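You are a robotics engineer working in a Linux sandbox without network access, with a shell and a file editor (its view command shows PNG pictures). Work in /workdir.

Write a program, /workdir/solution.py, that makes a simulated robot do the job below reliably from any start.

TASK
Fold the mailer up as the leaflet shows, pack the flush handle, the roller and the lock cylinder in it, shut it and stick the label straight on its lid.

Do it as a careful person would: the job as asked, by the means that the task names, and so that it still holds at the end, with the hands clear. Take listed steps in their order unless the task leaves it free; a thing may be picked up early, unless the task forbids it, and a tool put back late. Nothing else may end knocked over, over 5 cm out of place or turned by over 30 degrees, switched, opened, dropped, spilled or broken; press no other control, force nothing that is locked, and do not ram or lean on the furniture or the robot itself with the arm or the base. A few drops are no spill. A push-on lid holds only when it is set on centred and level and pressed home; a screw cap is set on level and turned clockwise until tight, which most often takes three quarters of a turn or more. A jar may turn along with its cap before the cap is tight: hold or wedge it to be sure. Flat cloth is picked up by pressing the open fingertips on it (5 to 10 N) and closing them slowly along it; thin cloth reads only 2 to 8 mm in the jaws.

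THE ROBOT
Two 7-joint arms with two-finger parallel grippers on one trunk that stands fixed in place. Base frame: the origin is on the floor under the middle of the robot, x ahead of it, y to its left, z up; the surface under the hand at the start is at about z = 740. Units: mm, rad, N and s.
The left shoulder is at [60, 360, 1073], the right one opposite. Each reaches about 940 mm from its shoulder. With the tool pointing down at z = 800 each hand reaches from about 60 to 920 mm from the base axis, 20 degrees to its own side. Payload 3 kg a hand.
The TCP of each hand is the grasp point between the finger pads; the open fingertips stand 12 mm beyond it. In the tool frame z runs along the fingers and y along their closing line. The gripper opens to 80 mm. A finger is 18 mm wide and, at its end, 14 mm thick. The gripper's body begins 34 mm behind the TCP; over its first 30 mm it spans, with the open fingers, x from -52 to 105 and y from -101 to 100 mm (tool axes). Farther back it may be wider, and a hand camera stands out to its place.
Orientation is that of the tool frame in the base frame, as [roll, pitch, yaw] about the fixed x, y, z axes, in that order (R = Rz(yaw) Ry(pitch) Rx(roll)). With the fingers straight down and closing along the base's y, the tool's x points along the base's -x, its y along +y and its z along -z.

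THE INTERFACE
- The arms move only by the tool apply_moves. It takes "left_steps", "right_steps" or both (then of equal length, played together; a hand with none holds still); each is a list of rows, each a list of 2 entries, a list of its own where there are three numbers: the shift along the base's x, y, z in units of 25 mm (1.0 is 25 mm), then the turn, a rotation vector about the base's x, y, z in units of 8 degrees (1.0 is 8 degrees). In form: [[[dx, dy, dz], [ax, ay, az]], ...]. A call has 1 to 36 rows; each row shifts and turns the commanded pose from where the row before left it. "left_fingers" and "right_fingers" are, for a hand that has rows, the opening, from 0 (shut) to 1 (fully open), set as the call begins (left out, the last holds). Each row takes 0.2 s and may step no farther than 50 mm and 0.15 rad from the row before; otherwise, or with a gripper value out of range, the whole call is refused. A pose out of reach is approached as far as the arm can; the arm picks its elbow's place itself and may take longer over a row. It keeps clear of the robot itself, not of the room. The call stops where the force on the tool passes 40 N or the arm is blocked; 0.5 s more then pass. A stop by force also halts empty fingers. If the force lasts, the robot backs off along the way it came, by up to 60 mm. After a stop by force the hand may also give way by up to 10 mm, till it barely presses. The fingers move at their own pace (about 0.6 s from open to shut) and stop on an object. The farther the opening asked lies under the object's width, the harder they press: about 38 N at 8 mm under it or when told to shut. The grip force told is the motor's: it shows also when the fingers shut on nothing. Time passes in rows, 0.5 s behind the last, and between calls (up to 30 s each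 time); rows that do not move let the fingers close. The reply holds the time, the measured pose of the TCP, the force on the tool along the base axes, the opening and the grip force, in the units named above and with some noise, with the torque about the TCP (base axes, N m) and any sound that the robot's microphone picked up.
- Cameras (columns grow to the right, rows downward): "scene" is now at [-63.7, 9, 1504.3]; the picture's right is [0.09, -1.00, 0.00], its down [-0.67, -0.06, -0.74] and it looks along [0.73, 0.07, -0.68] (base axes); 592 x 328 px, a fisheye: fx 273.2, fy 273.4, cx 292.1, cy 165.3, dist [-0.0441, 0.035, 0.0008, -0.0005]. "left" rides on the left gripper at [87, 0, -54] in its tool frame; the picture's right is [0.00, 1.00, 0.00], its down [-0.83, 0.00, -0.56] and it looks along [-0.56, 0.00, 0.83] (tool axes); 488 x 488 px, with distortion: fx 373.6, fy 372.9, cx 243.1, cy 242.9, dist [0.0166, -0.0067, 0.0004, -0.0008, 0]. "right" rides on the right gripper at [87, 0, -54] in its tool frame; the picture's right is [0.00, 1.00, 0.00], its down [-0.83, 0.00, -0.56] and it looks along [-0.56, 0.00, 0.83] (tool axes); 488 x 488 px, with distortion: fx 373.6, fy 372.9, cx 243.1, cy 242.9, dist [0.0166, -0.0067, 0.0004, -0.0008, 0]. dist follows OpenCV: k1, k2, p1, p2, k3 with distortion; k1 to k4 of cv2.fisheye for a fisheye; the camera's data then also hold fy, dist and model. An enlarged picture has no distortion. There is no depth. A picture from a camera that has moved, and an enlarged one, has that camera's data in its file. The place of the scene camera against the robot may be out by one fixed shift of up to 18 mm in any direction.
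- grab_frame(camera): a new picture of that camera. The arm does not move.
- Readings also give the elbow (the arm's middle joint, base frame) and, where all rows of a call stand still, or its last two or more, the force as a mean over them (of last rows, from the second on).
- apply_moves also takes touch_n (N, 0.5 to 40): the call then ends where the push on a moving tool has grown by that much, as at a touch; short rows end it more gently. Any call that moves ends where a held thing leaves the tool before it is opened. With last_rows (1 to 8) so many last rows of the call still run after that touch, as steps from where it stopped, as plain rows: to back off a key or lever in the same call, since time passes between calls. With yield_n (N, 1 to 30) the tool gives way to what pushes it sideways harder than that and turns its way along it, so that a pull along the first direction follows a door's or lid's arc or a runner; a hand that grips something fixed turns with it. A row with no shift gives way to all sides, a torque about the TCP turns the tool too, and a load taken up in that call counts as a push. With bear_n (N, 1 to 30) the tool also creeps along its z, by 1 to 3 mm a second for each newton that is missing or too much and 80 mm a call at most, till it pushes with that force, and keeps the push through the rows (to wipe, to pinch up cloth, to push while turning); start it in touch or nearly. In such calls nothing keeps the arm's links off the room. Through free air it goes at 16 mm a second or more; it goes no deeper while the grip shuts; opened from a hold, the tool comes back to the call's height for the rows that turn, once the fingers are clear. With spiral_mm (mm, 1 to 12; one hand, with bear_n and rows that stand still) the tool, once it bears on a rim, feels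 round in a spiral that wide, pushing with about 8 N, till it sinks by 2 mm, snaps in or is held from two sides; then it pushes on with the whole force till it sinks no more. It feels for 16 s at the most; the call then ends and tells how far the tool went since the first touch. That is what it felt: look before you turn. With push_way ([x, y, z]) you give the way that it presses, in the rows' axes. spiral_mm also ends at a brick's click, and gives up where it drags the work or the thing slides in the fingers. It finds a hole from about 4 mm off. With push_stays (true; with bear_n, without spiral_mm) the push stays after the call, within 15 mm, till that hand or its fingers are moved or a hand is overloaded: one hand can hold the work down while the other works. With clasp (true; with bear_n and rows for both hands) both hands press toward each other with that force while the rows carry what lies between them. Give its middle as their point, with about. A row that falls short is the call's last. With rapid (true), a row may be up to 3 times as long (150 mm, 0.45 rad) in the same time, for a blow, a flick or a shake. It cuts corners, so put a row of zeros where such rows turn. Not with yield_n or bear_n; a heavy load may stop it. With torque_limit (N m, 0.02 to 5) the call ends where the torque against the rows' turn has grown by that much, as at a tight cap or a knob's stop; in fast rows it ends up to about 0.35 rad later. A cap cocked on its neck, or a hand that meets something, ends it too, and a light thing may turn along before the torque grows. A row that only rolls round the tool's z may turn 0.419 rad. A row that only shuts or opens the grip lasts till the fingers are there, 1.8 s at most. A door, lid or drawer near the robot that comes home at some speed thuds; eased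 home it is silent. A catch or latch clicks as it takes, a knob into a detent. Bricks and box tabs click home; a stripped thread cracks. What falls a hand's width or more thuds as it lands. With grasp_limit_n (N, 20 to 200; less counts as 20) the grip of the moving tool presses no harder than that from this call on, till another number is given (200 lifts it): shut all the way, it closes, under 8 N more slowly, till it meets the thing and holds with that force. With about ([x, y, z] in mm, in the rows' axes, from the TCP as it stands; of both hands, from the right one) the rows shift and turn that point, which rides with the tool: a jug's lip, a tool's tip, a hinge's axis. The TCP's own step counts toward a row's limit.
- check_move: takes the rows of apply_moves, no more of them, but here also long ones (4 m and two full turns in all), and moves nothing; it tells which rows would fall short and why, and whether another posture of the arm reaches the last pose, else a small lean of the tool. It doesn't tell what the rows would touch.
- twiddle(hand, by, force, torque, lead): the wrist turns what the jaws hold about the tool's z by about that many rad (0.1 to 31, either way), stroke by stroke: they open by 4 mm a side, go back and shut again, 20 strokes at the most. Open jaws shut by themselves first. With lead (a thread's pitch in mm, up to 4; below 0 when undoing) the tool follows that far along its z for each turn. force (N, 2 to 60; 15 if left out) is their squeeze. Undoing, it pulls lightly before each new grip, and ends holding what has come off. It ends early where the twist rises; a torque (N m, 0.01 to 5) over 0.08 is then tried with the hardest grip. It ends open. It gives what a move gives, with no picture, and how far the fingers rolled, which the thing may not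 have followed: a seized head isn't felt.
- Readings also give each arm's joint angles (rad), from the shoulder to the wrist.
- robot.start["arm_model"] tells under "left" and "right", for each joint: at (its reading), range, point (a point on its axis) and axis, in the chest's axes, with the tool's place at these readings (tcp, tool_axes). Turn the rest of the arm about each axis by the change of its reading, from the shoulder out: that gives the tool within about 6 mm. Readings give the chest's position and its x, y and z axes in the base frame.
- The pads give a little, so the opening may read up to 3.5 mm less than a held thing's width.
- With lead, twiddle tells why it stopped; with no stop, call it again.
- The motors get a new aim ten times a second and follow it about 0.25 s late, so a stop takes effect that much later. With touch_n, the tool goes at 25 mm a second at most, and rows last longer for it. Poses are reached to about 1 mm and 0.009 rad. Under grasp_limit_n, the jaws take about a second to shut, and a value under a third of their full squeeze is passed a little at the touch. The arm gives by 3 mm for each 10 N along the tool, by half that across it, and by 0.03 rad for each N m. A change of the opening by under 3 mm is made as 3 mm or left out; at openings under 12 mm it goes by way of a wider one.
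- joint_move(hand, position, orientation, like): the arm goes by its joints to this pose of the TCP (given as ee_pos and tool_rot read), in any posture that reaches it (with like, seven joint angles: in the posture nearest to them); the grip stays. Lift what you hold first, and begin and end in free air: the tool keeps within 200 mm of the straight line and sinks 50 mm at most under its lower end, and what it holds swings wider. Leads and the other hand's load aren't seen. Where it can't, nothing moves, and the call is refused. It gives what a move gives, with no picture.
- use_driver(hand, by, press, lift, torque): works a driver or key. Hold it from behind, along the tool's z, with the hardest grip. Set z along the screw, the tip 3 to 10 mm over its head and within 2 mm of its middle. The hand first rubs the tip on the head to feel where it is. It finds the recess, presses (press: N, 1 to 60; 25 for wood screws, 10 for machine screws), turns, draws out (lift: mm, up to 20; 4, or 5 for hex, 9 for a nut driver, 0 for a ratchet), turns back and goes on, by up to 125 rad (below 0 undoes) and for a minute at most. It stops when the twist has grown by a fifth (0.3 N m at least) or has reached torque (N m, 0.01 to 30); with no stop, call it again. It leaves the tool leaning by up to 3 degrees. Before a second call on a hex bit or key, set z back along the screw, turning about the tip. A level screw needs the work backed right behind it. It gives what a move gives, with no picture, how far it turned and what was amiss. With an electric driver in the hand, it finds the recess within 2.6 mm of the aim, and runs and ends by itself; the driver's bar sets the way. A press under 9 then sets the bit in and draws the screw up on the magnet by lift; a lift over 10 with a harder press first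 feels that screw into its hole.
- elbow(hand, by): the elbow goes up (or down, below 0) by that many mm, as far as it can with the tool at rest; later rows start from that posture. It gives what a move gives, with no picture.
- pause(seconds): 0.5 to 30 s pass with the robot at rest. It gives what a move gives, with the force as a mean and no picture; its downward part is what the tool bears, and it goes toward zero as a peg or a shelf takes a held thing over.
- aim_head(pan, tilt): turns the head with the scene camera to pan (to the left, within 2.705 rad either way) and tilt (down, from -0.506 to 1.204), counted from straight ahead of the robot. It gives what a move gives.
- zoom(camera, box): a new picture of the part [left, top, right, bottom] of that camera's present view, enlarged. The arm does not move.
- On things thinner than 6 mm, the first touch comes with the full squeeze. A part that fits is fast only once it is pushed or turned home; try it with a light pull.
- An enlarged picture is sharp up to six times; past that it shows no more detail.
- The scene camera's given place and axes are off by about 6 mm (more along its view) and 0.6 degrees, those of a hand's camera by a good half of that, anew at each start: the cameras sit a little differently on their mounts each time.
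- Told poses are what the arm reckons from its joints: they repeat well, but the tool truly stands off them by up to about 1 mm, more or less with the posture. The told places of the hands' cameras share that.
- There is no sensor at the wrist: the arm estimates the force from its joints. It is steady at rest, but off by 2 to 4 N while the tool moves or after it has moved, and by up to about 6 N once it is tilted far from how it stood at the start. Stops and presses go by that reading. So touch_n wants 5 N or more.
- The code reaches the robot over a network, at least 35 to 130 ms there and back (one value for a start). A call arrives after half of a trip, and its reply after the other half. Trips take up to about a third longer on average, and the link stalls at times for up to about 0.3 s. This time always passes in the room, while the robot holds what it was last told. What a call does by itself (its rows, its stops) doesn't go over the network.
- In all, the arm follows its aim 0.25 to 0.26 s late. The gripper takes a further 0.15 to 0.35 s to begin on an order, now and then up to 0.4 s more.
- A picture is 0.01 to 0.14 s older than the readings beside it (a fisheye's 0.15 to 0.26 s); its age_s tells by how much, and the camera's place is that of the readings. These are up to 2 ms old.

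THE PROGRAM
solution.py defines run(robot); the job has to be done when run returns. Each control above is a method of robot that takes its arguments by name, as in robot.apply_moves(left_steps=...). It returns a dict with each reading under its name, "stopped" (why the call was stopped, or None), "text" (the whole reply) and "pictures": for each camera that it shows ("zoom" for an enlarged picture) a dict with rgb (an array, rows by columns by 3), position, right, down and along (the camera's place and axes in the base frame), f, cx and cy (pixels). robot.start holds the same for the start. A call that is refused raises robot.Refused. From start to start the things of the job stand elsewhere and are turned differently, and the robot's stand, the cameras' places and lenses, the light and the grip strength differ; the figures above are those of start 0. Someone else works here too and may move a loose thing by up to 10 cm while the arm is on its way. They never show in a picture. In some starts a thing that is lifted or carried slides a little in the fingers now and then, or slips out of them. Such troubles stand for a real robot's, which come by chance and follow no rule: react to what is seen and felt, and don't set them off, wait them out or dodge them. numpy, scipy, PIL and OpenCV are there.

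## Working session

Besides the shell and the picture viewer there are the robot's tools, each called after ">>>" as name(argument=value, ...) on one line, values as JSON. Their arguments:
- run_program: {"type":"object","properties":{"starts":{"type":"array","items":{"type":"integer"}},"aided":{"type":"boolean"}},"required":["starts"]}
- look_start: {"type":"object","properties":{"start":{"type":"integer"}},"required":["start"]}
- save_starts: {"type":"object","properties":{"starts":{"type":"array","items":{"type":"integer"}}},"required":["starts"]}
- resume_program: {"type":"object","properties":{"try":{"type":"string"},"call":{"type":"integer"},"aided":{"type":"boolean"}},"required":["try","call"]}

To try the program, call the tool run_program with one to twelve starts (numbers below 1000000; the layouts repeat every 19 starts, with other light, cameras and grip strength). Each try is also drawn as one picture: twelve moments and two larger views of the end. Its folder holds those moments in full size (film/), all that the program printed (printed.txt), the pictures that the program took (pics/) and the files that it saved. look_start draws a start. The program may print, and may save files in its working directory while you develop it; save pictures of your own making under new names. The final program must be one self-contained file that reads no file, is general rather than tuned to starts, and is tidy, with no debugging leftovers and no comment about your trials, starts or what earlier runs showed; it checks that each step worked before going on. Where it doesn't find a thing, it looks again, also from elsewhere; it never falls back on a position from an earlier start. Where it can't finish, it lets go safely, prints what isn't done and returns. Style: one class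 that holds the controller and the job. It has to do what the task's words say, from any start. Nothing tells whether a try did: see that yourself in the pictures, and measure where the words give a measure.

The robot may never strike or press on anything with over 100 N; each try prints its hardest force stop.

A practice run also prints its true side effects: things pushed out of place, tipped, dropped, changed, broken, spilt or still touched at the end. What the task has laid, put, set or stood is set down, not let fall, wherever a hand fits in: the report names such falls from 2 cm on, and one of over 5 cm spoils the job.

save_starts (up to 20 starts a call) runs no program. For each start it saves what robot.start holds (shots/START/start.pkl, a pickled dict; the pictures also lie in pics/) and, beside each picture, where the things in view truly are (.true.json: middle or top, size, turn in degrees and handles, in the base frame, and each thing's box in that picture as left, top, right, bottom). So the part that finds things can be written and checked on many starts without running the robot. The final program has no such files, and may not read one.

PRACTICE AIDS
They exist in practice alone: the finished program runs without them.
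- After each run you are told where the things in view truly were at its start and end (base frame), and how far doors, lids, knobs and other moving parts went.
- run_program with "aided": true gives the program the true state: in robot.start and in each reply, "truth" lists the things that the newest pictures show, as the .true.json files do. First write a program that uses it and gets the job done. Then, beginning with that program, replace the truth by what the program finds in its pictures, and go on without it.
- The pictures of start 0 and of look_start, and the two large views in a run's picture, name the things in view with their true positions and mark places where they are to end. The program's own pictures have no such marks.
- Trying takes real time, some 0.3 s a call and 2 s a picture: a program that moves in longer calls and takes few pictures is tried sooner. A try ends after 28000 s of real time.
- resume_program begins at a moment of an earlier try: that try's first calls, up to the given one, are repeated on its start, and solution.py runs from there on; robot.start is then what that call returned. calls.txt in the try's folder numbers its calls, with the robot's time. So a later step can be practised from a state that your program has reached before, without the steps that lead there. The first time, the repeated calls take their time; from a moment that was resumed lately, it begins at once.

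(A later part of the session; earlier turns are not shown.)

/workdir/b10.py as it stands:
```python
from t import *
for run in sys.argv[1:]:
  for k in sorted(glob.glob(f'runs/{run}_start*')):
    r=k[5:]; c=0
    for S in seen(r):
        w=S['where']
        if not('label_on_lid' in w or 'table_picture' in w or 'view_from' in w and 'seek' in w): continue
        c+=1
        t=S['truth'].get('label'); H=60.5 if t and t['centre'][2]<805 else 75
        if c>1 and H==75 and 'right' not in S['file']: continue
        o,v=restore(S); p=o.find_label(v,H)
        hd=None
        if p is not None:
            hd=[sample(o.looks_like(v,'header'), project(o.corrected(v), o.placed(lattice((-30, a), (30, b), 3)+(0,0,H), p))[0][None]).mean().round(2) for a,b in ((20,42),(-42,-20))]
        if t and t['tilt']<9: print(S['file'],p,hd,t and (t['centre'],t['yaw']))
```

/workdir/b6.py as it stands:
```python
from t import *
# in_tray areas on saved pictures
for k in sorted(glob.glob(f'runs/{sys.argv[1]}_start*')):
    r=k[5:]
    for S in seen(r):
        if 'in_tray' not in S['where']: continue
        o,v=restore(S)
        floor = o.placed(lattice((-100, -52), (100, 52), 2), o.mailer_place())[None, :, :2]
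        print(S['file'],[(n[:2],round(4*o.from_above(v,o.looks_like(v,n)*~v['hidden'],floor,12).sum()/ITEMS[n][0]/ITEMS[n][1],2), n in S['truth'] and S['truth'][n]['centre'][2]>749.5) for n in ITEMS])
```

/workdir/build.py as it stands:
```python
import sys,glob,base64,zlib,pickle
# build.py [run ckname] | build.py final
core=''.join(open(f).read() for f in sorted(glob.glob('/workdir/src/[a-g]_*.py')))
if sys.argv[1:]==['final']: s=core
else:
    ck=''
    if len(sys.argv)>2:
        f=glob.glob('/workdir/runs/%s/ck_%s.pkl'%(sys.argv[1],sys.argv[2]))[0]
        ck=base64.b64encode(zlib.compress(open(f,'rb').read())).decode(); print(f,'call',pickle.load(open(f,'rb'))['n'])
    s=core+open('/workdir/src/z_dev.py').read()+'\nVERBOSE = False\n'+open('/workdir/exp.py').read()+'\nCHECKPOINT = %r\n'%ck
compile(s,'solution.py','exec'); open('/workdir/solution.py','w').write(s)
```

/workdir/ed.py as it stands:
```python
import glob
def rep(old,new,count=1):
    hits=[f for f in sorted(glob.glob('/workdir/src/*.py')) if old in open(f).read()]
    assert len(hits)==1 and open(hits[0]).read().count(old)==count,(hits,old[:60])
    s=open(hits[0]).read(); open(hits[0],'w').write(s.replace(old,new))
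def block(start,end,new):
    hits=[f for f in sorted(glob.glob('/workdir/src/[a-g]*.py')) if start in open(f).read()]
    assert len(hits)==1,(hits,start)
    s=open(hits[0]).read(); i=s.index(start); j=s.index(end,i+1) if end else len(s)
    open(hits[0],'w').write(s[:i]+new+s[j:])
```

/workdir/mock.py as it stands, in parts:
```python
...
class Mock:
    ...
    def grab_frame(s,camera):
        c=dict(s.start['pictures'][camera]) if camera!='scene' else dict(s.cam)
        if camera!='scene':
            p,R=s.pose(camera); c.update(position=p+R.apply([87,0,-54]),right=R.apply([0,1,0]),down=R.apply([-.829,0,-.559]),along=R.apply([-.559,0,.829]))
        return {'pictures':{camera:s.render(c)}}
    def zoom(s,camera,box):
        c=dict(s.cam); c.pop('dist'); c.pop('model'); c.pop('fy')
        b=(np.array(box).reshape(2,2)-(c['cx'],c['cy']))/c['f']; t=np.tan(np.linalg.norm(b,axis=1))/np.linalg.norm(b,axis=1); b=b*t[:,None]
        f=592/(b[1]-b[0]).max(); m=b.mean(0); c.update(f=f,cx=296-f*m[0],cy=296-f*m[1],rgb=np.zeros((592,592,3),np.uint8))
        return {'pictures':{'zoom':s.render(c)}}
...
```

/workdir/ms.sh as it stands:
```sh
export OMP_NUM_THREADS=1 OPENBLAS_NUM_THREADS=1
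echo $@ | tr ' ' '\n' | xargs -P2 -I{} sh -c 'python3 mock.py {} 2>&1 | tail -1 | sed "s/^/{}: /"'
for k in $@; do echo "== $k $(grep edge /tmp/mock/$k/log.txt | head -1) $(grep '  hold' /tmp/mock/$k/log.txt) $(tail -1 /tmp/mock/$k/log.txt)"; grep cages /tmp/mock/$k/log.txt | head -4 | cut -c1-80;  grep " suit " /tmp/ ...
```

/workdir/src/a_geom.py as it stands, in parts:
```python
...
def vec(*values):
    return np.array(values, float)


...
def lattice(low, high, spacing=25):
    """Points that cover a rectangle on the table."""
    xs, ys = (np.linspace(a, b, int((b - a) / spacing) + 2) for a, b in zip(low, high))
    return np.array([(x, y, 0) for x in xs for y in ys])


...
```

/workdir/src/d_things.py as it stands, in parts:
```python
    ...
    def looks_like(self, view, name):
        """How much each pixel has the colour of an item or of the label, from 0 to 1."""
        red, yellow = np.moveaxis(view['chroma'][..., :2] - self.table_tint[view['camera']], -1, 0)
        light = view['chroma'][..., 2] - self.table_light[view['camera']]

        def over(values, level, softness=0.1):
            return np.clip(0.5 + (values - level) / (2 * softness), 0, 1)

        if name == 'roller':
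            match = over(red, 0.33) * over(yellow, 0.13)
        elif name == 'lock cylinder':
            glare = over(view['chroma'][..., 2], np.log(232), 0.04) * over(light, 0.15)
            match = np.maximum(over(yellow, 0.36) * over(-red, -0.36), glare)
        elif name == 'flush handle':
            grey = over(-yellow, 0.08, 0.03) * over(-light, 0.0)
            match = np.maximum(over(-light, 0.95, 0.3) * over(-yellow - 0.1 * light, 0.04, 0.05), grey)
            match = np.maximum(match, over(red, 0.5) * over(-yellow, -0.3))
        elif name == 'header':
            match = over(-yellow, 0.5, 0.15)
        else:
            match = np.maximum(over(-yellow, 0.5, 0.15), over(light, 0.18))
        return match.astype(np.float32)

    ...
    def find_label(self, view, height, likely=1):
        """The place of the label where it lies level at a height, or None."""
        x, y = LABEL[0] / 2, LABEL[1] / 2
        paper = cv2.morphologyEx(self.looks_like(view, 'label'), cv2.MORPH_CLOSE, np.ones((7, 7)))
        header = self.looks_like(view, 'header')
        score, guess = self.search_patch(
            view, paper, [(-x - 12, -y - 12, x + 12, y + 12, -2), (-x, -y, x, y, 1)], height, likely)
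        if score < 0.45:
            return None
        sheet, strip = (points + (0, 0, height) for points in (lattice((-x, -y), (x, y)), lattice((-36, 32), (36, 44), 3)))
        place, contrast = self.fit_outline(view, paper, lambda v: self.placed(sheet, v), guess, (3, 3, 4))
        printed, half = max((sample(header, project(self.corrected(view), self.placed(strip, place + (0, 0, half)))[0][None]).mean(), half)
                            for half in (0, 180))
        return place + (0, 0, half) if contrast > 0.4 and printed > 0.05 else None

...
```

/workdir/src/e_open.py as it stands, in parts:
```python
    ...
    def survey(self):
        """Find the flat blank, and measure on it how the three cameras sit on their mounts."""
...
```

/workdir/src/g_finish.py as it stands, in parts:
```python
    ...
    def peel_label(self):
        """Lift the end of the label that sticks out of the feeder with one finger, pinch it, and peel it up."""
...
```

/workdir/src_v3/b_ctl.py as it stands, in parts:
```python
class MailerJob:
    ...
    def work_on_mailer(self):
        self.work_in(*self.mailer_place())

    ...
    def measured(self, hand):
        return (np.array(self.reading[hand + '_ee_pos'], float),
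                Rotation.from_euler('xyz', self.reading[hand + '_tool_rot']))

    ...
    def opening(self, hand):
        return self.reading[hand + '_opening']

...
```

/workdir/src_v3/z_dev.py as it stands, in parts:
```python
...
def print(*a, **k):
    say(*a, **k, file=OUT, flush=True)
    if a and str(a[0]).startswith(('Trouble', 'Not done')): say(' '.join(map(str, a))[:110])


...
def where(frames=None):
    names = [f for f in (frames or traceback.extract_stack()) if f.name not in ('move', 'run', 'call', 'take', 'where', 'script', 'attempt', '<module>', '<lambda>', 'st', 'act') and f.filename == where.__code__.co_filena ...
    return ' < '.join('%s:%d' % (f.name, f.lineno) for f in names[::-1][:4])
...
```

View /workdir/v/a.png

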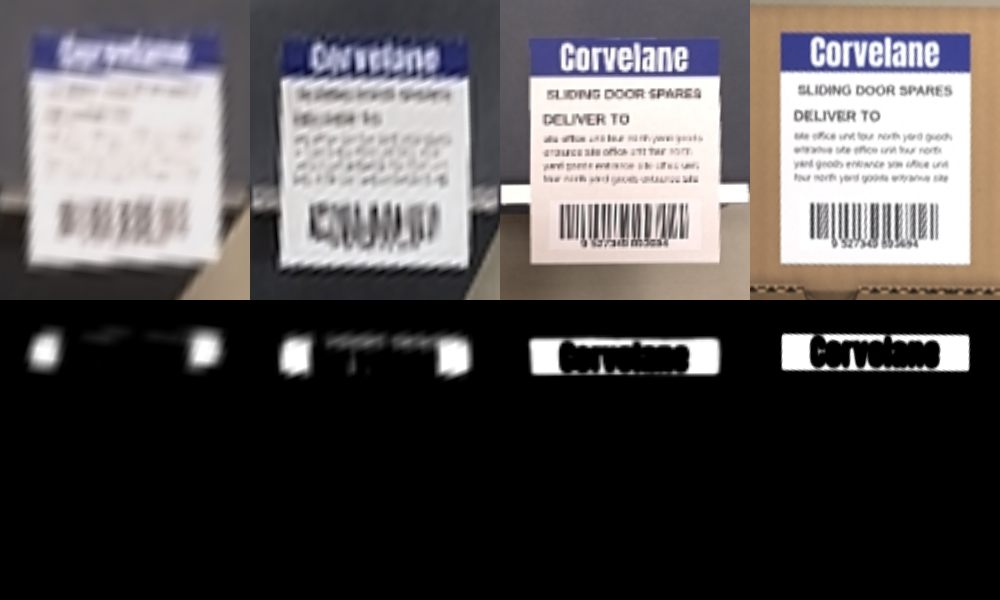

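```bash
cd /workdir && python3 - <<'E'
from ed import *
rep("match = np.maximum(over(-light - 3 * yellow, 0.95, 0.3), grey)","match = np.maximum(over(-light, 0.95, 0.3) * over(-yellow - 0.1 * light, 0.04, 0.05), grey)")
rep("lattice((-30, 20), (30, 42), 3)","lattice((-36, 32), (36, 44), 3)")
E
python3 b5.py 091 090 2>&1 | cut -c1-150 | grep -v roller | grep handle; python3 b6.py 091 | cut -c1-150 | grep "False.*False" | sed 's/np.float32//g'
sed -i 's/lattice((-30, a), (30, b), 3)/lattice((-36, a), (36, b), 3)/; s/((20,42),(-42,-20))/((32,44),(-44,-32))/' b10.py; python3 b10.py 091 090 | sed 's/np.float32//g' | awk '{print $5,$6,$7}' | tr '\n' ';'
```

```text
('flush handle', 'left', np.False_) 77 none 0 rms [2.55 1.16 0.4 ] max [8.13 3.06 1.07]
('flush handle', 'scene', np.False_) 24 none 0 rms [1.48 1.98 1.42] max [2.77 3.92 2.71]
('runs/091_start34/pics/423_left.png', 'flush handle', array([-8.13, -0.08, -0.57]))
('flush handle', 'left', np.False_) [ 2.  2.  3.  2.  2.  3.  3. -2. -2. -1. -1. -0.  0.  0.  0.  1. -0. -0. -1.  1.  1.  1. -0. -0.  0. -0. -0.  1.  
runs/091_start19/pics/588_left.png [('fl', (1.2), True), ('ro', (0.11), False), ('lo', (0.06), False)]
runs/091_start20/pics/471_left.png [('fl', (1.21), True), ('ro', (0.18), False), ('lo', (0.12), False)]
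runs/091_start21/pics/489_left.png [('fl', (1.17), True), ('ro', (0.14), False), ('lo', (0.04), False)]
runs/091_start22/pics/509_left.png [('fl', (1.11), True), ('ro', (0.17), False), ('lo', (0.09), False)]
runs/091_start24/pics/481_left.png [('fl', (1.42), True), ('ro', (0.22), False), ('lo', (0.14), False)]
runs/091_start26/pics/500_left.png [('fl', (1.26), True), ('ro', (0.18), False), ('lo', (0.06), False)]
runs/091_start28/pics/495_left.png [('fl', (1.09), True), ('ro', (0.13), False), ('lo', (0.06), False)]
runs/091_start31/pics/494_left.png [('fl', (1.15), True), ('ro', (0.26), False), ('lo', (0.12), False)]
runs/091_start32/pics/511_left.png [('fl', (1.13), True), ('ro', (0.19), False), ('lo', (0.08), False)]
runs/091_start34/pics/439_left.png [('fl', (0.96), True), ('ro', (0.12), False), ('lo', (0.08), False)]
263.76] [(0.31), (0.0)];277.92] [(0.26), (0.0)];271.49] [(0.21), (0.0)];274.01] [(0.26), (0.0)];300.2 ] [(0.26),;299.78] [(0.31), (0.0)];262.44] [(0.21), (0.0)];[(0.44), (0.0)] ([499.0,;[(0.46), (0.0)] ([499.0,;242.78] [(0.34), (0.0)];264.69] [(0.24), (0.0)];269.55] [(0.32), (0.0)];269.56] [(0.44), (0.0)];266.69] [(0.25), (0.0)];250.18] [(0.26), (0.0)];263.22] [(0.26), (0.0)];277.57] [(0.32), (0.0)];264.24] [(0.24), (0.0)];288.98] [(0.35), (0.0)];271.37] [(0.2), (0.0)];-407.0, 815.0], -86.0);273.86] [(0.37), (0.0)];273.93] [(0.37), (0.0)];273.9 ] [(0.37),;273.88] [(0.37), (0.0)];300.28] [(0.33), (0.0)];299.75] [(0.3), (0.0)];242.29] [(0.21), (0.0)];262.26] [(0.26), (0.0)];278.86] [(0.3), (0.0)];241.98] [(0.3), (0.0)];
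```

```bash
cd /workdir && : > exp.py && python3 build.py && nproc && time sh ms.sh 0 3 9 12 6 11 2>&1 | cut -c1-150
```

```text
2
== 0   edge 224.0 start [ 425.7  -70.9 -112. ] stage [ 398.  -20. -110.] work [398. -20. -90.] 6   hold (45, -1) end @533 t=1007
  cages 6 [(5, {'left': ((-1, -1), 0), 'right': ((1, 1), 270)}), (3, {'left': ((
  [93] suit right 0.32 True [ 308. -266.  765.] suit < raise_flap
  [132] suit left 0.15 True [514. 124. 810.] suit < rock_forward
  [134] suit right 0.33 True [ 394. -206.  810.] suit < rock_forward
  [208] suit left 0.34 True [338. 131. 819.] suit < pinch
  [229] suit left 0.37 True [332. 123. 830.] suit < pinch
  [251] suit right 0.28 True [ 333. -165.  830.] suit < pinch
== 3   edge 284.0 start [476.4 -71.9 133. ] stage [458. -10. 240.] work [458. -10. -90.] 28   hold (45, -1) end @523 t=992
  cages 28 [(14, {'left': ((1, -1), 0), 'right': ((-1, 1), 90)}), (12, {'left': 
  cages 14 [(13, {'left': ((-1, -1), 90), 'right': ((1, 1), 270)}), (12, {'left'
  [116] suit left 0.14 True [597. 111. 810.] suit < rock_forward
  [118] suit right 0.37 True [ 422. -193.  810.] suit < rock_forward
== 9   edge 228.0 start [ 395.  -151.1  -76.9] stage [ 362. -120. -100.] work [402. -60. -90.] 9   hold (45, -1) end @558 t=1039
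  cages 9 [(8, {'left': ((-1, -1), 270), 'right': ((1, 1), 0)}), (6, {'left': ((
  [92] suit right -0.51 True [ 317. -378.  765.] suit < raise_flap
  [112] suit right -0.35 True [ 335. -292.  826.] suit < raise_flap
  [131] suit left 0.43 True [452.  42. 810.] suit < rock_forward
  [133] suit right 0.11 True [ 392. -304.  810.] suit < rock_forward
  [249] suit right 0.29 True [ 338. -206.  830.] suit < pinch
  [407] suit left -1.33 True [254. 526. 857.] suit < pick < pack
== 12   edge 244.0 start [455.4  38.1 170. ] stage [378.   0. 260.] work [418.   0. -90.] 19   hold (45, -1) end @548 t=1038
  cages 19 [(3, {'left': ((1, -1), 270), 'right': ((-1, 1), 90)})]
  cages 16 [(15, {'left': ((-1, -1), 270), 'right': ((1, 1), 270)}), (12, {'left
  [73] suit left 0.41 True [301. 144. 812.] suit < <genexpr> < slide_blank < make_room
  [76] suit left 0.41 True [301. 144. 812.] suit < slide_blank
  [106] suit right 0.34 True [ 333. -257.  765.] suit < raise_flap
  [146] suit left 0.14 True [469. 162. 810.] suit < rock_forward
  [148] suit right 0.13 True [ 408. -184.  810.] suit < rock_forward
  [220] suit right 0.29 True [ 360. -151.  819.] suit < pinch
== 6   edge 284.0 start [ 402. -124.  -78.] stage [418. -70. -90.] work [458. -20. -90.] 4   hold (45, -1) end @545 t=1025
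  cages 4 [(3, {'left': ((-1, -1), 270), 'right': ((1, 1), 0)}), (3, {'left': ((
  [40] suit left 0.28 True [508. 180. 857.] suit < pick < set_aside
  [129] suit left 0.37 True [478. 105. 810.] suit < rock_forward
  [131] suit right 0.19 True [ 478. -246.  810.] suit < rock_forward
  [453] suit left 0.42 True [324. 190. 857.] suit < pick < pack
== 11   edge 220.0 start [307.  -61.  -87.9] stage [394. -60. -90.] work [394. -20. -90.] 6   hold (0, -1) end @538 t=1028
  cages 6 [(5, {'left': ((-1, -1), 180), 'right': ((1, 1), 90)}), (3, {'left': (
  [73] suit left 0.14 True [228. 112. 812.] suit < <genexpr> < slide_blank < make_room
  [77] suit left 0.14 True [228. 112. 812.] suit < slide_blank
  [131] suit left 0.21 True [452. 116. 810.] suit < rock_forward
  [133] suit right 0.21 True [ 454. -235.  810.] suit < rock_forward
  [206] suit left 0.30 True [333. 131. 819.] suit < pinch
  [227] suit left 0.36 True [326. 123. 830.] suit < pinch
  [249] suit right 0.27 True [ 328. -165.  830.] suit < pinch
real	1m40.115s
user	3m13.344s
sys	0m1.182s
```

```bash
cd /workdir && cat > exp.py <<'E'
def script(j):
    j.survey(); j.state.update(x=450, y=-20, yaw=-90); j.work_on_mailer()
    mv = j.move; on = []
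    def move(*a, **k):
        ok = mv(*a, **k)
        if 'peel_label' in where():
            j.robot.grab_frame(camera='scene'); t = j.robot.fresh.get('label')
            p, R = j.measured('right')
            print('  [%d]' % j.robot.n, p, 'o%.1f' % j.opening('right'), 'F', vec(*j.reading['right_force']), t and (t['centre'], t['yaw'], t['tilt'], t['foot_top_z']), 'z', R.apply([0, 0, 100]))
        return ok
    j.move = move
    try: j.peel_label()
    except Trouble as e: print('Trouble', e)
    print('hold', j.hold)
    j.robot.grab_frame(camera='right'); print(j.robot.fresh.get('label'))
    j.robot.zoom(camera='scene', box=[300, 60, 560, 260])
E
python3 build.py
```

```text
(no output)
```

>>> run_program(starts=[0,3,9,12,7,5], aided=true)

```text
start 0: the program ran to its end; ended at 57 s after 43 calls; force stops 0; side effects: sp label is still touched; picture: runs/092_start0/film.png
truly, at the start (base frame, mm): mailer middle [426.0, -71.0, 741.0], turned -112.0 degrees; flush handle middle [552.0, 188.0, 748.0], turned 176.0 degrees; mailer inside top [429.0, -72.0, 743.0], turned -112.0 degrees; roller middle [304.0, 232.0, 748.0], turned -121.0 degrees; lock cylinder middle [402.0, 248.0, 747.0], turned -85.0 degrees; label middle [359.0, -407.0, 815.0], turned -96.0 degrees; mailer left inner wall middle [500.0, 118.0, 741.0], turned to 0.0 degrees (shut 90.0, open 0.0); mailer right lid wing middle [541.0, -244.0, 741.0], turned to 0.0 degrees (shut 90.0, open 0.0); mailer left wall top middle [488.0, 88.0, 741.0], turned to 0.0 degrees (shut 90.0, open 0.0); mailer right back ear middle [457.0, -223.0, 741.0], turned to 0.0 degrees (shut 90.0, open 0.0); mailer left outer wall middle [476.0, 57.0, 741.0], turned to 0.0 degrees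 (shut 90.0, open 0.0); mailer lid middle [584.0, -134.0, 741.0], turned to -0.0 degrees (shut 90.0, open 0.0); mailer back wall middle [506.0, -103.0, 741.0], turned to -0.0 degrees (shut 90.0, open 0.0); mailer left back ear middle [552.0, 19.0, 741.0], turned to 0.0 degrees (shut 90.0, open 0.0); mailer right outer wall middle [375.0, -199.0, 741.0], turned to 0.0 degrees (shut 90.0, open 0.0); mailer left front ear middle [394.0, 81.0, 741.0], turned to -0.0 degrees (shut 90.0, open 0.0)
truly, at the end (base frame, mm): mailer middle [426.0, -71.0, 741.0], turned -112.0 degrees; flush handle middle [552.0, 188.0, 748.0], turned 176.0 degrees; mailer inside top [429.0, -72.0, 743.0], turned -112.0 degrees; roller middle [304.0, 232.0, 748.0], turned -121.0 degrees; lock cylinder middle [402.0, 248.0, 747.0], turned -85.0 degrees; label middle [372.0, -409.0, 888.0], turned -97.0 degrees; label feeder middle [396.0, -410.0, 777.0], turned -96.0 degrees; mailer right inner wall middle [351.0, -260.0, 741.0], turned to 0.0 degrees (shut 90.0, open 0.0); mailer right wall top middle [363.0, -230.0, 741.0], turned to 0.0 degrees (shut 90.0, open 0.0); mailer right outer wall middle [375.0, -199.0, 741.0], turned to 0.0 degrees (shut 90.0, open 0.0); mailer right back ear middle [457.0, -223.0, 741.0], turned to 0.0 degrees (shut 90.0, open 0.0); folded blue work t-shirt middle [458.0, 580.0, 769.0], turned -89.0 degrees; louvre slat middle [371.0, -645.0, 764.0], turned -90.0 degrees; louvre slat middle [401.0, -645.0, 764.0], turned -90.0 degrees; folded blue work t-shirt middle [453.0, 582.0, 749.0], turned -91.0 degrees; mailer right lid wing middle [541.0, -244.0, 741.0], turned to 0.0 degrees (shut 90.0, open 0.0)
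truly, parts that move: mailer left inner wall turns from 90 (shut) to 0 (open) degrees: 0 at the start, 0 to 0 on the way, 0 at the end; mailer right lid wing turns from 90 (shut) to 0 (open) degrees: 0 at the start, 0 to 0 on the way, 0 at the end; mailer left wall top turns from 90 (shut) to 0 (open) degrees: 0 at the start, 0 to 0 on the way, 0 at the end; mailer right back ear turns from 90 (shut) to 0 (open) degrees: 0 at the start, 0 to 0 on the way, 0 at the end; mailer left outer wall turns from 90 (shut) to 0 (open) degrees: 0 at the start, 0 to 0 on the way, 0 at the end; mailer lid turns from 90 (shut) to 0 (open) degrees: -0 at the start, -0 to -0 on the way, -0 at the end; mailer back wall turns from 90 (shut) to 0 (open) degrees: -0 at the start, -0 to -0 on the way, -0 at the end; mailer left back ear turns from 90 (shut) to 0 (open) degrees: 0 at the start, 0 to 0 on the way, 0 at the end

start 3: the program ran to its end; ended at 56 s after 43 calls; force stops 0; side effects: sp label is still touched; picture: runs/092_start3/film.png
truly, at the start (base frame, mm): mailer middle [476.0, -72.0, 741.0], turned 133.0 degrees; flush handle middle [442.0, 304.0, 748.0], turned -145.0 degrees; mailer inside top [473.0, -75.0, 743.0], turned 133.0 degrees; roller middle [335.0, 265.0, 748.0], turned 96.0 degrees; lock cylinder middle [551.0, 308.0, 747.0], turned -66.0 degrees; label middle [354.0, -407.0, 815.0], turned -86.0 degrees; mailer left wall top middle [592.0, -198.0, 741.0], turned to 0.0 degrees (shut 90.0, open 0.0); mailer left outer wall middle [570.0, -173.0, 741.0], turned to -0.0 degrees (shut 90.0, open 0.0); mailer left inner wall middle [614.0, -221.0, 741.0], turned to 0.0 degrees (shut 90.0, open 0.0); mailer left back ear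 middle [502.0, -225.0, 741.0], turned to 0.0 degrees (shut 90.0, open 0.0); mailer left front ear middle [626.0, -110.0, 741.0], turned to -0.0 degrees (shut 90.0, open 0.0); mailer left lid wing middle [431.0, -275.0, 741.0], turned to 0.0 degrees (shut 90.0, open 0.0); mailer back wall middle [413.0, -131.0, 741.0], turned to -0.0 degrees (shut 90.0, open 0.0); mailer front wall middle [539.0, -14.0, 741.0], turned to 0.0 degrees (shut 90.0, open 0.0); mailer lid middle [351.0, -188.0, 741.0], turned to -0.0 degrees (shut 90.0, open 0.0); label feeder middle [392.0, -404.0, 777.0], turned -86.0 degrees
truly, at the end (base frame, mm): mailer middle [476.0, -72.0, 741.0], turned 133.0 degrees; flush handle middle [442.0, 304.0, 748.0], turned -145.0 degrees; mailer inside top [473.0, -75.0, 743.0], turned 133.0 degrees; roller middle [335.0, 265.0, 748.0], turned 96.0 degrees; lock cylinder middle [551.0, 308.0, 747.0], turned -66.0 degrees; label middle [375.0, -406.0, 889.0], turned -86.0 degrees; label feeder middle [392.0, -404.0, 777.0], turned -86.0 degrees; mailer left lid wing middle [431.0, -275.0, 741.0], turned to 0.0 degrees (shut 90.0, open 0.0); mailer tuck flap middle [291.0, -243.0, 741.0], turned to -0.0 degrees (shut 90.0, open 0.0); folded blue work t-shirt middle [508.0, 580.0, 769.0], turned -89.0 degrees; mailer lid middle [351.0, -188.0, 741.0], turned to -0.0 degrees (shut 90.0, open 0.0); folded blue work t-shirt middle [503.0, 582.0, 749.0], turned -91.0 degrees; louvre slat middle [421.0, -645.0, 764.0], turned -90.0 degrees; mailer left back ear middle [502.0, -225.0, 741.0], turned to 0.0 degrees (shut 90.0, open 0.0); louvre slat middle [481.0, -645.0, 764.0], turned -90.0 degrees; louvre slat middle [511.0, -645.0, 764.0], turned -90.0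 degrees
truly, parts that move: mailer left wall top turns from 90 (shut) to 0 (open) degrees: 0 at the start, 0 to 0 on the way, 0 at the end; mailer left outer wall turns from 90 (shut) to 0 (open) degrees: -0 at the start, -0 to -0 on the way, -0 at the end; mailer left inner wall turns from 90 (shut) to 0 (open) degrees: 0 at the start, 0 to 0 on the way, 0 at the end; mailer left back ear turns from 90 (shut) to 0 (open) degrees: 0 at the start, 0 to 0 on the way, 0 at the end; mailer left front ear turns from 90 (shut) to 0 (open) degrees: -0 at the start, -0 to -0 on the way, -0 at the end; mailer left lid wing turns from 90 (shut) to 0 (open) degrees: 0 at the start, 0 to 0 on the way, 0 at the end; mailer back wall turns from 90 (shut) to 0 (open) degrees: -0 at the start, -0 to -0 on the way, -0 at the end; mailer front wall turns from 90 (shut) to 0 (open) degrees: 0 at the start, 0 to 0 on the way, 0 at the end

start 9: the program ran to its end; ended at 54 s after 43 calls; force stops 0; side effects: sp label is still touched; picture: runs/092_start9/film.png
truly, at the start (base frame, mm): mailer middle [395.0, -151.0, 741.0], turned -77.0 degrees; flush handle middle [588.0, 89.0, 748.0], turned 38.0 degrees; mailer inside top [399.0, -150.0, 743.0], turned -77.0 degrees; roller middle [361.0, 120.0, 748.0], turned 20.0 degrees; lock cylinder middle [462.0, 160.0, 747.0], turned -110.0 degrees; label middle [399.0, -534.0, 815.0], turned -117.0 degrees; mailer right outer wall middle [426.0, -285.0, 741.0], turned to -0.0 degrees (shut 90.0, open 0.0); mailer right wall top middle [433.0, -317.0, 741.0], turned to 0.0 degrees (shut 90.0, open 0.0); mailer right inner wall middle [440.0, -349.0, 741.0], turned to 0.0 degrees (shut 90.0, open 0.0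); mailer right back ear middle [506.0, -258.0, 741.0], turned to 0.0 degrees (shut 90.0, open 0.0); mailer right front ear middle [341.0, -296.0, 741.0], turned to -0.0 degrees (shut 90.0, open 0.0); mailer back wall middle [479.0, -131.0, 741.0], turned to -0.0 degrees (shut 90.0, open 0.0); mailer right lid wing middle [588.0, -228.0, 741.0], turned to 0.0 degrees (shut 90.0, open 0.0); mailer front wall middle [311.0, -170.0, 741.0], turned to 0.0 degrees (shut 90.0, open 0.0); mailer lid middle [561.0, -113.0, 741.0], turned to -0.0 degrees (shut 90.0, open 0.0); label feeder middle [433.0, -551.0, 777.0], turned -117.0 degrees
truly, at the end (base frame, mm): mailer middle [395.0, -151.0, 741.0], turned -77.0 degrees; flush handle middle [588.0, 89.0, 748.0], turned 38.0 degrees; mailer inside top [399.0, -150.0, 743.0], turned -77.0 degrees; roller middle [361.0, 120.0, 748.0], turned 20.0 degrees; lock cylinder middle [462.0, 160.0, 747.0], turned -110.0 degrees; label middle [416.0, -542.0, 890.0], turned -118.0 degrees; label feeder middle [433.0, -551.0, 777.0], turned -117.0 degrees; folded blue work t-shirt middle [458.0, 430.0, 769.0], turned -89.0 degrees; folded blue work t-shirt middle [453.0, 432.0, 749.0], turned -91.0 degrees; mailer right inner wall middle [440.0, -349.0, 741.0], turned to 0.0 degrees (shut 90.0, open 0.0); mailer right wall top middle [433.0, -317.0, 741.0], turned to 0.0 degrees (shut 90.0, open 0.0); mailer right front ear middle [341.0, -296.0, 741.0], turned to -0.0 degrees (shut 90.0, open 0.0); mailer right outer wall middle [426.0, -285.0, 741.0], turned to -0.0 degrees (shut 90.0, open 0.0); white keeper strip middle [521.0, -790.0, 746.0], turned -1.0 degrees; mailer right back ear middle [506.0, -258.0, 741.0], turned to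 0.0 degrees (shut 90.0, open 0.0); white keeper strip middle [573.0, -790.0, 746.0], turned 1.0 degrees
truly, parts that move: mailer right outer wall turns from 90 (shut) to 0 (open) degrees: -0 at the start, -0 to -0 on the way, -0 at the end; mailer right wall top turns from 90 (shut) to 0 (open) degrees: 0 at the start, 0 to 0 on the way, 0 at the end; mailer right inner wall turns from 90 (shut) to 0 (open) degrees: 0 at the start, 0 to 0 on the way, 0 at the end; mailer right back ear turns from 90 (shut) to 0 (open) degrees: 0 at the start, 0 to 0 on the way, 0 at the end; mailer right front ear turns from 90 (shut) to 0 (open) degrees: -0 at the start, -0 to -0 on the way, -0 at the end; mailer back wall turns from 90 (shut) to 0 (open) degrees: -0 at the start, -0 to -0 on the way, -0 at the end; mailer right lid wing turns from 90 (shut) to 0 (open) degrees: 0 at the start, 0 to 0 on the way, 0 at the end; mailer front wall turns from 90 (shut) to 0 (open) degrees: 0 at the start, 0 to 0 on the way, 0 at the end

start 12: the program ran to its end; ended at 52 s after 41 calls; force stops 0; side effects: sp label is still touched; picture: runs/092_start12/film.png
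truly, at the start (base frame, mm): mailer middle [455.0, 38.0, 741.0], turned 170.0 degrees; flush handle middle [520.0, 229.0, 748.0], turned 95.0 degrees; mailer inside top [454.0, 34.0, 743.0], turned 170.0 degrees; roller middle [632.0, 228.0, 748.0], turned -18.0 degrees; lock cylinder middle [430.0, 285.0, 747.0], turned -82.0 degrees; label middle [429.0, -385.0, 815.0], turned -90.0 degrees; mailer left lid wing middle [542.0, -151.0, 741.0], turned to 0.0 degrees (shut 90.0, open 0.0); mailer left back ear middle [568.0, -68.0, 741.0], turned to 0.0 degrees (shut 90.0, open 0.0); leaflet middle [805.0, -50.0, 873.0], turned -90.0 degrees; mailer left wall top middle [623.0, 9.0, 741.0], turned to 0.0 degrees (shut 90.0, open 0.0); mailer left inner wall middle [655.0, 3.0, 741.0], turned to 0.0 degrees (shut 90.0, open 0.0); mailer lid middle [426.0, -130.0, 741.0], turned to -0.0 degrees (shut 90.0, open 0.0); mailer left outer wall middle [591.0, 14.0, 741.0], turned to -0.0 degrees (shut 90.0, open 0.0); mailer tuck flap middle [412.0, -210.0, 741.0], turned to -0.0 degrees (shut 90.0, open 0.0); mailer back wall middle [440.0, -47.0, 741.0], turned to -0.0 degrees (shut 90.0, open 0.0); mailer front wall middle [470.0, 123.0, 741.0], turned to 0.0 degrees (shut 90.0, open 0.0)
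truly, at the end (base frame, mm): mailer middle [455.0, 38.0, 741.0], turned 170.0 degrees; flush handle middle [520.0, 229.0, 748.0], turned 95.0 degrees; mailer inside top [454.0, 34.0, 743.0], turned 170.0 degrees; roller middle [632.0, 228.0, 748.0], turned -18.0 degrees; lock cylinder middle [430.0, 285.0, 747.0], turned -82.0 degrees; label middle [449.0, -384.0, 888.0], turned -90.0 degrees; label feeder middle [467.0, -385.0, 777.0], turned -90.0 degrees; mailer tuck flap middle [412.0, -210.0, 741.0], turned to -0.0 degrees (shut 90.0, open 0.0); folded blue work t-shirt middle [458.0, 580.0, 769.0], turned -89.0 degrees; folded blue work t-shirt middle [453.0, 582.0, 749.0], turned -91.0 degrees; louvre slat middle [431.0, -645.0, 764.0], turned -90.0 degrees; louvre slat middle [401.0, -645.0, 764.0], turned -90.0 degrees; louvre slat middle [461.0, -645.0, 764.0], turned -90.0 degrees; louvre slat middle [371.0, -645.0, 764.0], turned -90.0 degrees; mailer lid middle [426.0, -130.0, 741.0], turned to -0.0 degrees (shut 90.0, open 0.0); mailer left lid wing middle [542.0, -151.0, 741.0], turned to 0.0 degrees (shut 90.0, open 0.0)
truly, parts that move: mailer left lid wing turns from 90 (shut) to 0 (open) degrees: 0 at the start, 0 to 0 on the way, 0 at the end; mailer left back ear turns from 90 (shut) to 0 (open) degrees: 0 at the start, 0 to 0 on the way, 0 at the end; mailer left wall top turns from 90 (shut) to 0 (open) degrees: 0 at the start, 0 to 0 on the way, 0 at the end; mailer left inner wall turns from 90 (shut) to 0 (open) degrees: 0 at the start, 0 to 0 on the way, 0 at the end; mailer lid turns from 90 (shut) to 0 (open) degrees: -0 at the start, -0 to -0 on the way, -0 at the end; mailer left outer wall turns from 90 (shut) to 0 (open) degrees: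 -0 at the start, -0 to -0 on the way, -0 at the end; mailer tuck flap turns from 90 (shut) to 0 (open) degrees: -0 at the start, -0 to -0 on the way, -0 at the end; mailer back wall turns from 90 (shut) to 0 (open) degrees: -0 at the start, -0 to -0 on the way, -0 at the end

start 7: the program ran to its end; ended at 55 s after 43 calls; force stops 0; side effects: sp label is still touched; picture: runs/092_start7/film.png
truly, at the start (base frame, mm): mailer middle [569.0, 109.0, 741.0], turned 162.0 degrees; flush handle middle [752.0, 292.0, 748.0], turned -169.0 degrees; mailer inside top [568.0, 105.0, 743.0], turned 162.0 degrees; roller middle [483.0, 333.0, 748.0], turned -113.0 degrees; lock cylinder middle [568.0, 284.0, 747.0], turned -60.0 degrees; label middle [602.0, -318.0, 815.0], turned -97.0 degrees; mailer lid middle [516.0, -53.0, 741.0], turned to -0.0 degrees (shut 90.0, open 0.0); mailer tuck flap middle [490.0, -129.0, 741.0], turned to -0.0 degrees (shut 90.0, open 0.0); mailer right lid wing middle [403.0, -16.0, 741.0], turned to 0.0 degrees (shut 90.0, open 0.0); mailer right front ear middle [472.0, 230.0, 741.0], turned to -0.0 degrees (shut 90.0, open 0.0); mailer back wall middle [542.0, 27.0, 741.0], turned to -0.0 degrees (shut 90.0, open 0.0); mailer left lid wing middle [628.0, -91.0, 741.0], turned to 0.0 degrees (shut 90.0, open 0.0); mailer right back ear middle [419.0, 70.0, 741.0], turned to 0.0 degrees (shut 90.0, open 0.0); mailer right wall top middle [407.0, 163.0, 741.0], turned to -0.0 degrees (shut 90.0, open 0.0); mailer right inner wall middle [376.0, 173.0, 741.0], turned to -0.0 degrees (shut 90.0, open 0.0); mailer left back ear middle [666.0, -12.0, 741.0], turned to 0.0 degrees (shut 90.0, open 0.0)
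truly, at the end (base frame, mm): mailer middle [569.0, 109.0, 741.0], turned 162.0 degrees; flush handle middle [752.0, 292.0, 748.0], turned -169.0 degrees; mailer inside top [568.0, 105.0, 743.0], turned 162.0 degrees; roller middle [483.0, 333.0, 748.0], turned -113.0 degrees; lock cylinder middle [568.0, 284.0, 747.0], turned -60.0 degrees; label middle [623.0, -321.0, 888.0], turned -97.0 degrees; label feeder middle [640.0, -323.0, 777.0], turned -97.0 degrees; mailer tuck flap middle [490.0, -129.0, 741.0], turned to -0.0 degrees (shut 90.0, open 0.0); mailer left lid wing middle [628.0, -91.0, 741.0], turned to 0.0 degrees (shut 90.0, open 0.0); mailer right front ear middle [472.0, 230.0, 741.0], turned to -0.0 degrees (shut 90.0, open 0.0); louvre slat middle [581.0, -595.0, 764.0], turned -90.0 degrees; louvre slat middle [551.0, -595.0, 764.0], turned -90.0 degrees; mailer lid middle [516.0, -53.0, 741.0], turned to -0.0 degrees (shut 90.0, open 0.0); louvre slat middle [521.0, -595.0, 764.0], turned -90.0 degrees; folded blue work t-shirt middle [608.0, 630.0, 769.0], turned -89.0 degrees; white keeper strip middle [671.0, -590.0, 746.0], turned -1.0 degrees
truly, parts that move: mailer lid turns from 90 (shut) to 0 (open) degrees: -0 at the start, -0 to -0 on the way, -0 at the end; mailer tuck flap turns from 90 (shut) to 0 (open) degrees: -0 at the start, -0 to -0 on the way, -0 at the end; mailer right lid wing turns from 90 (shut) to 0 (open) degrees: 0 at the start, 0 to 0 on the way, 0 at the end; mailer right front ear turns from 90 (shut) to 0 (open) degrees: -0 at the start, -0 to -0 on the way, -0 at the end; mailer back wall turns from 90 (shut) to 0 (open) degrees: -0 at the start, -0 to -0 on the way, -0 at the end; mailer left lid wing turns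 from 90 (shut) to 0 (open) degrees: 0 at the start, 0 to 0 on the way, 0 at the end; mailer right back ear turns from 90 (shut) to 0 (open) degrees: 0 at the start, 0 to 0 on the way, 0 at the end; mailer right wall top turns from 90 (shut) to 0 (open) degrees: -0 at the start, -0 to -0 on the way, -0 at the end

start 5: the program ran to its end; ended at 53 s after 41 calls; force stops 0; side effects: sp label is still touched; picture: runs/092_start5/film.png
truly, at the start (base frame, mm): mailer middle [345.0, -52.0, 741.0], turned -109.0 degrees; flush handle middle [593.0, 179.0, 748.0], turned -5.0 degrees; mailer inside top [349.0, -54.0, 743.0], turned -109.0 degrees; roller middle [427.0, 229.0, 748.0], turned -27.0 degrees; lock cylinder middle [317.0, 222.0, 747.0], turned -117.0 degrees; label middle [473.0, -422.0, 815.0], turned -61.0 degrees; mailer right lid wing middle [468.0, -221.0, 741.0], turned to 0.0 degrees (shut 90.0, open 0.0); label feeder middle [506.0, -404.0, 777.0], turned -61.0 degrees; mailer tuck flap middle [583.0, -135.0, 741.0], turned to -0.0 degrees (shut 90.0, open 0.0); mailer lid middle [506.0, -108.0, 741.0], turned to -0.0 degrees (shut 90.0, open 0.0); mailer right back ear middle [383.0, -203.0, 741.0], turned to 0.0 degrees (shut 90.0, open 0.0); mailer back wall middle [427.0, -81.0, 741.0], turned to -0.0 degrees (shut 90.0, open 0.0); mailer left inner wall middle [412.0, 139.0, 741.0], turned to 0.0 degrees (shut 90.0, open 0.0); mailer left lid wing middle [546.0, 3.0, 741.0], turned to 0.0 degrees (shut 90.0, open 0.0); leaflet middle [832.0, 63.0, 873.0], turned -87.0 degrees; mailer left wall top middle [401.0, 109.0, 741.0], turned to 0.0 degrees (shut 90.0, open 0.0)
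truly, at the end (base frame, mm): mailer middle [345.0, -52.0, 741.0], turned -109.0 degrees; flush handle middle [593.0, 179.0, 748.0], turned -5.0 degrees; mailer inside top [349.0, -54.0, 743.0], turned -109.0 degrees; roller middle [427.0, 229.0, 748.0], turned -27.0 degrees; lock cylinder middle [317.0, 222.0, 747.0], turned -117.0 degrees; label middle [490.0, -412.0, 892.0], turned -60.0 degrees; label feeder middle [506.0, -403.0, 777.0], turned -61.0 degrees; mailer right lid wing middle [468.0, -221.0, 741.0], turned to 0.0 degrees (shut 90.0, open 0.0); louvre slat middle [461.0, -645.0, 764.0], turned -90.0 degrees; louvre slat middle [431.0, -645.0, 764.0], turned -90.0 degrees; folded blue work t-shirt middle [458.0, 580.0, 769.0], turned -89.0 degrees; louvre slat middle [401.0, -645.0, 764.0], turned -90.0 degrees; white keeper strip middle [521.0, -640.0, 746.0], turned -1.0 degrees; louvre slat middle [371.0, -645.0, 764.0], turned -90.0 degrees; folded blue work t-shirt middle [453.0, 582.0, 749.0], turned -91.0 degrees; white keeper strip middle [573.0, -640.0, 746.0], turned 1.0 degrees
truly, parts that move: mailer right lid wing turns from 90 (shut) to 0 (open) degrees: 0 at the start, 0 to 0 on the way, 0 at the end; mailer tuck flap turns from 90 (shut) to 0 (open) degrees: -0 at the start, -0 to -0 on the way, -0 at the end; mailer lid turns from 90 (shut) to 0 (open) degrees: -0 at the start, -0 to -0 on the way, -0 at the end; mailer right back ear turns from 90 (shut) to 0 (open) degrees: 0 at the start, 0 to 0 on the way, 0 at the end; mailer back wall turns from 90 (shut) to 0 (open) degrees: -0 at the start, -0 to -0 on the way, -0 at the end; mailer left inner wall turns from 90 (shut) to 0 (open) degrees: 0 at the start, 0 to 0 on the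 way, 0 at the end; mailer left lid wing turns from 90 (shut) to 0 (open) degrees: 0 at the start, 0 to 0 on the way, 0 at the end; mailer left wall top turns from 90 (shut) to 0 (open) degrees: 0 at the start, 0 to 0 on the way, 0 at the end
```

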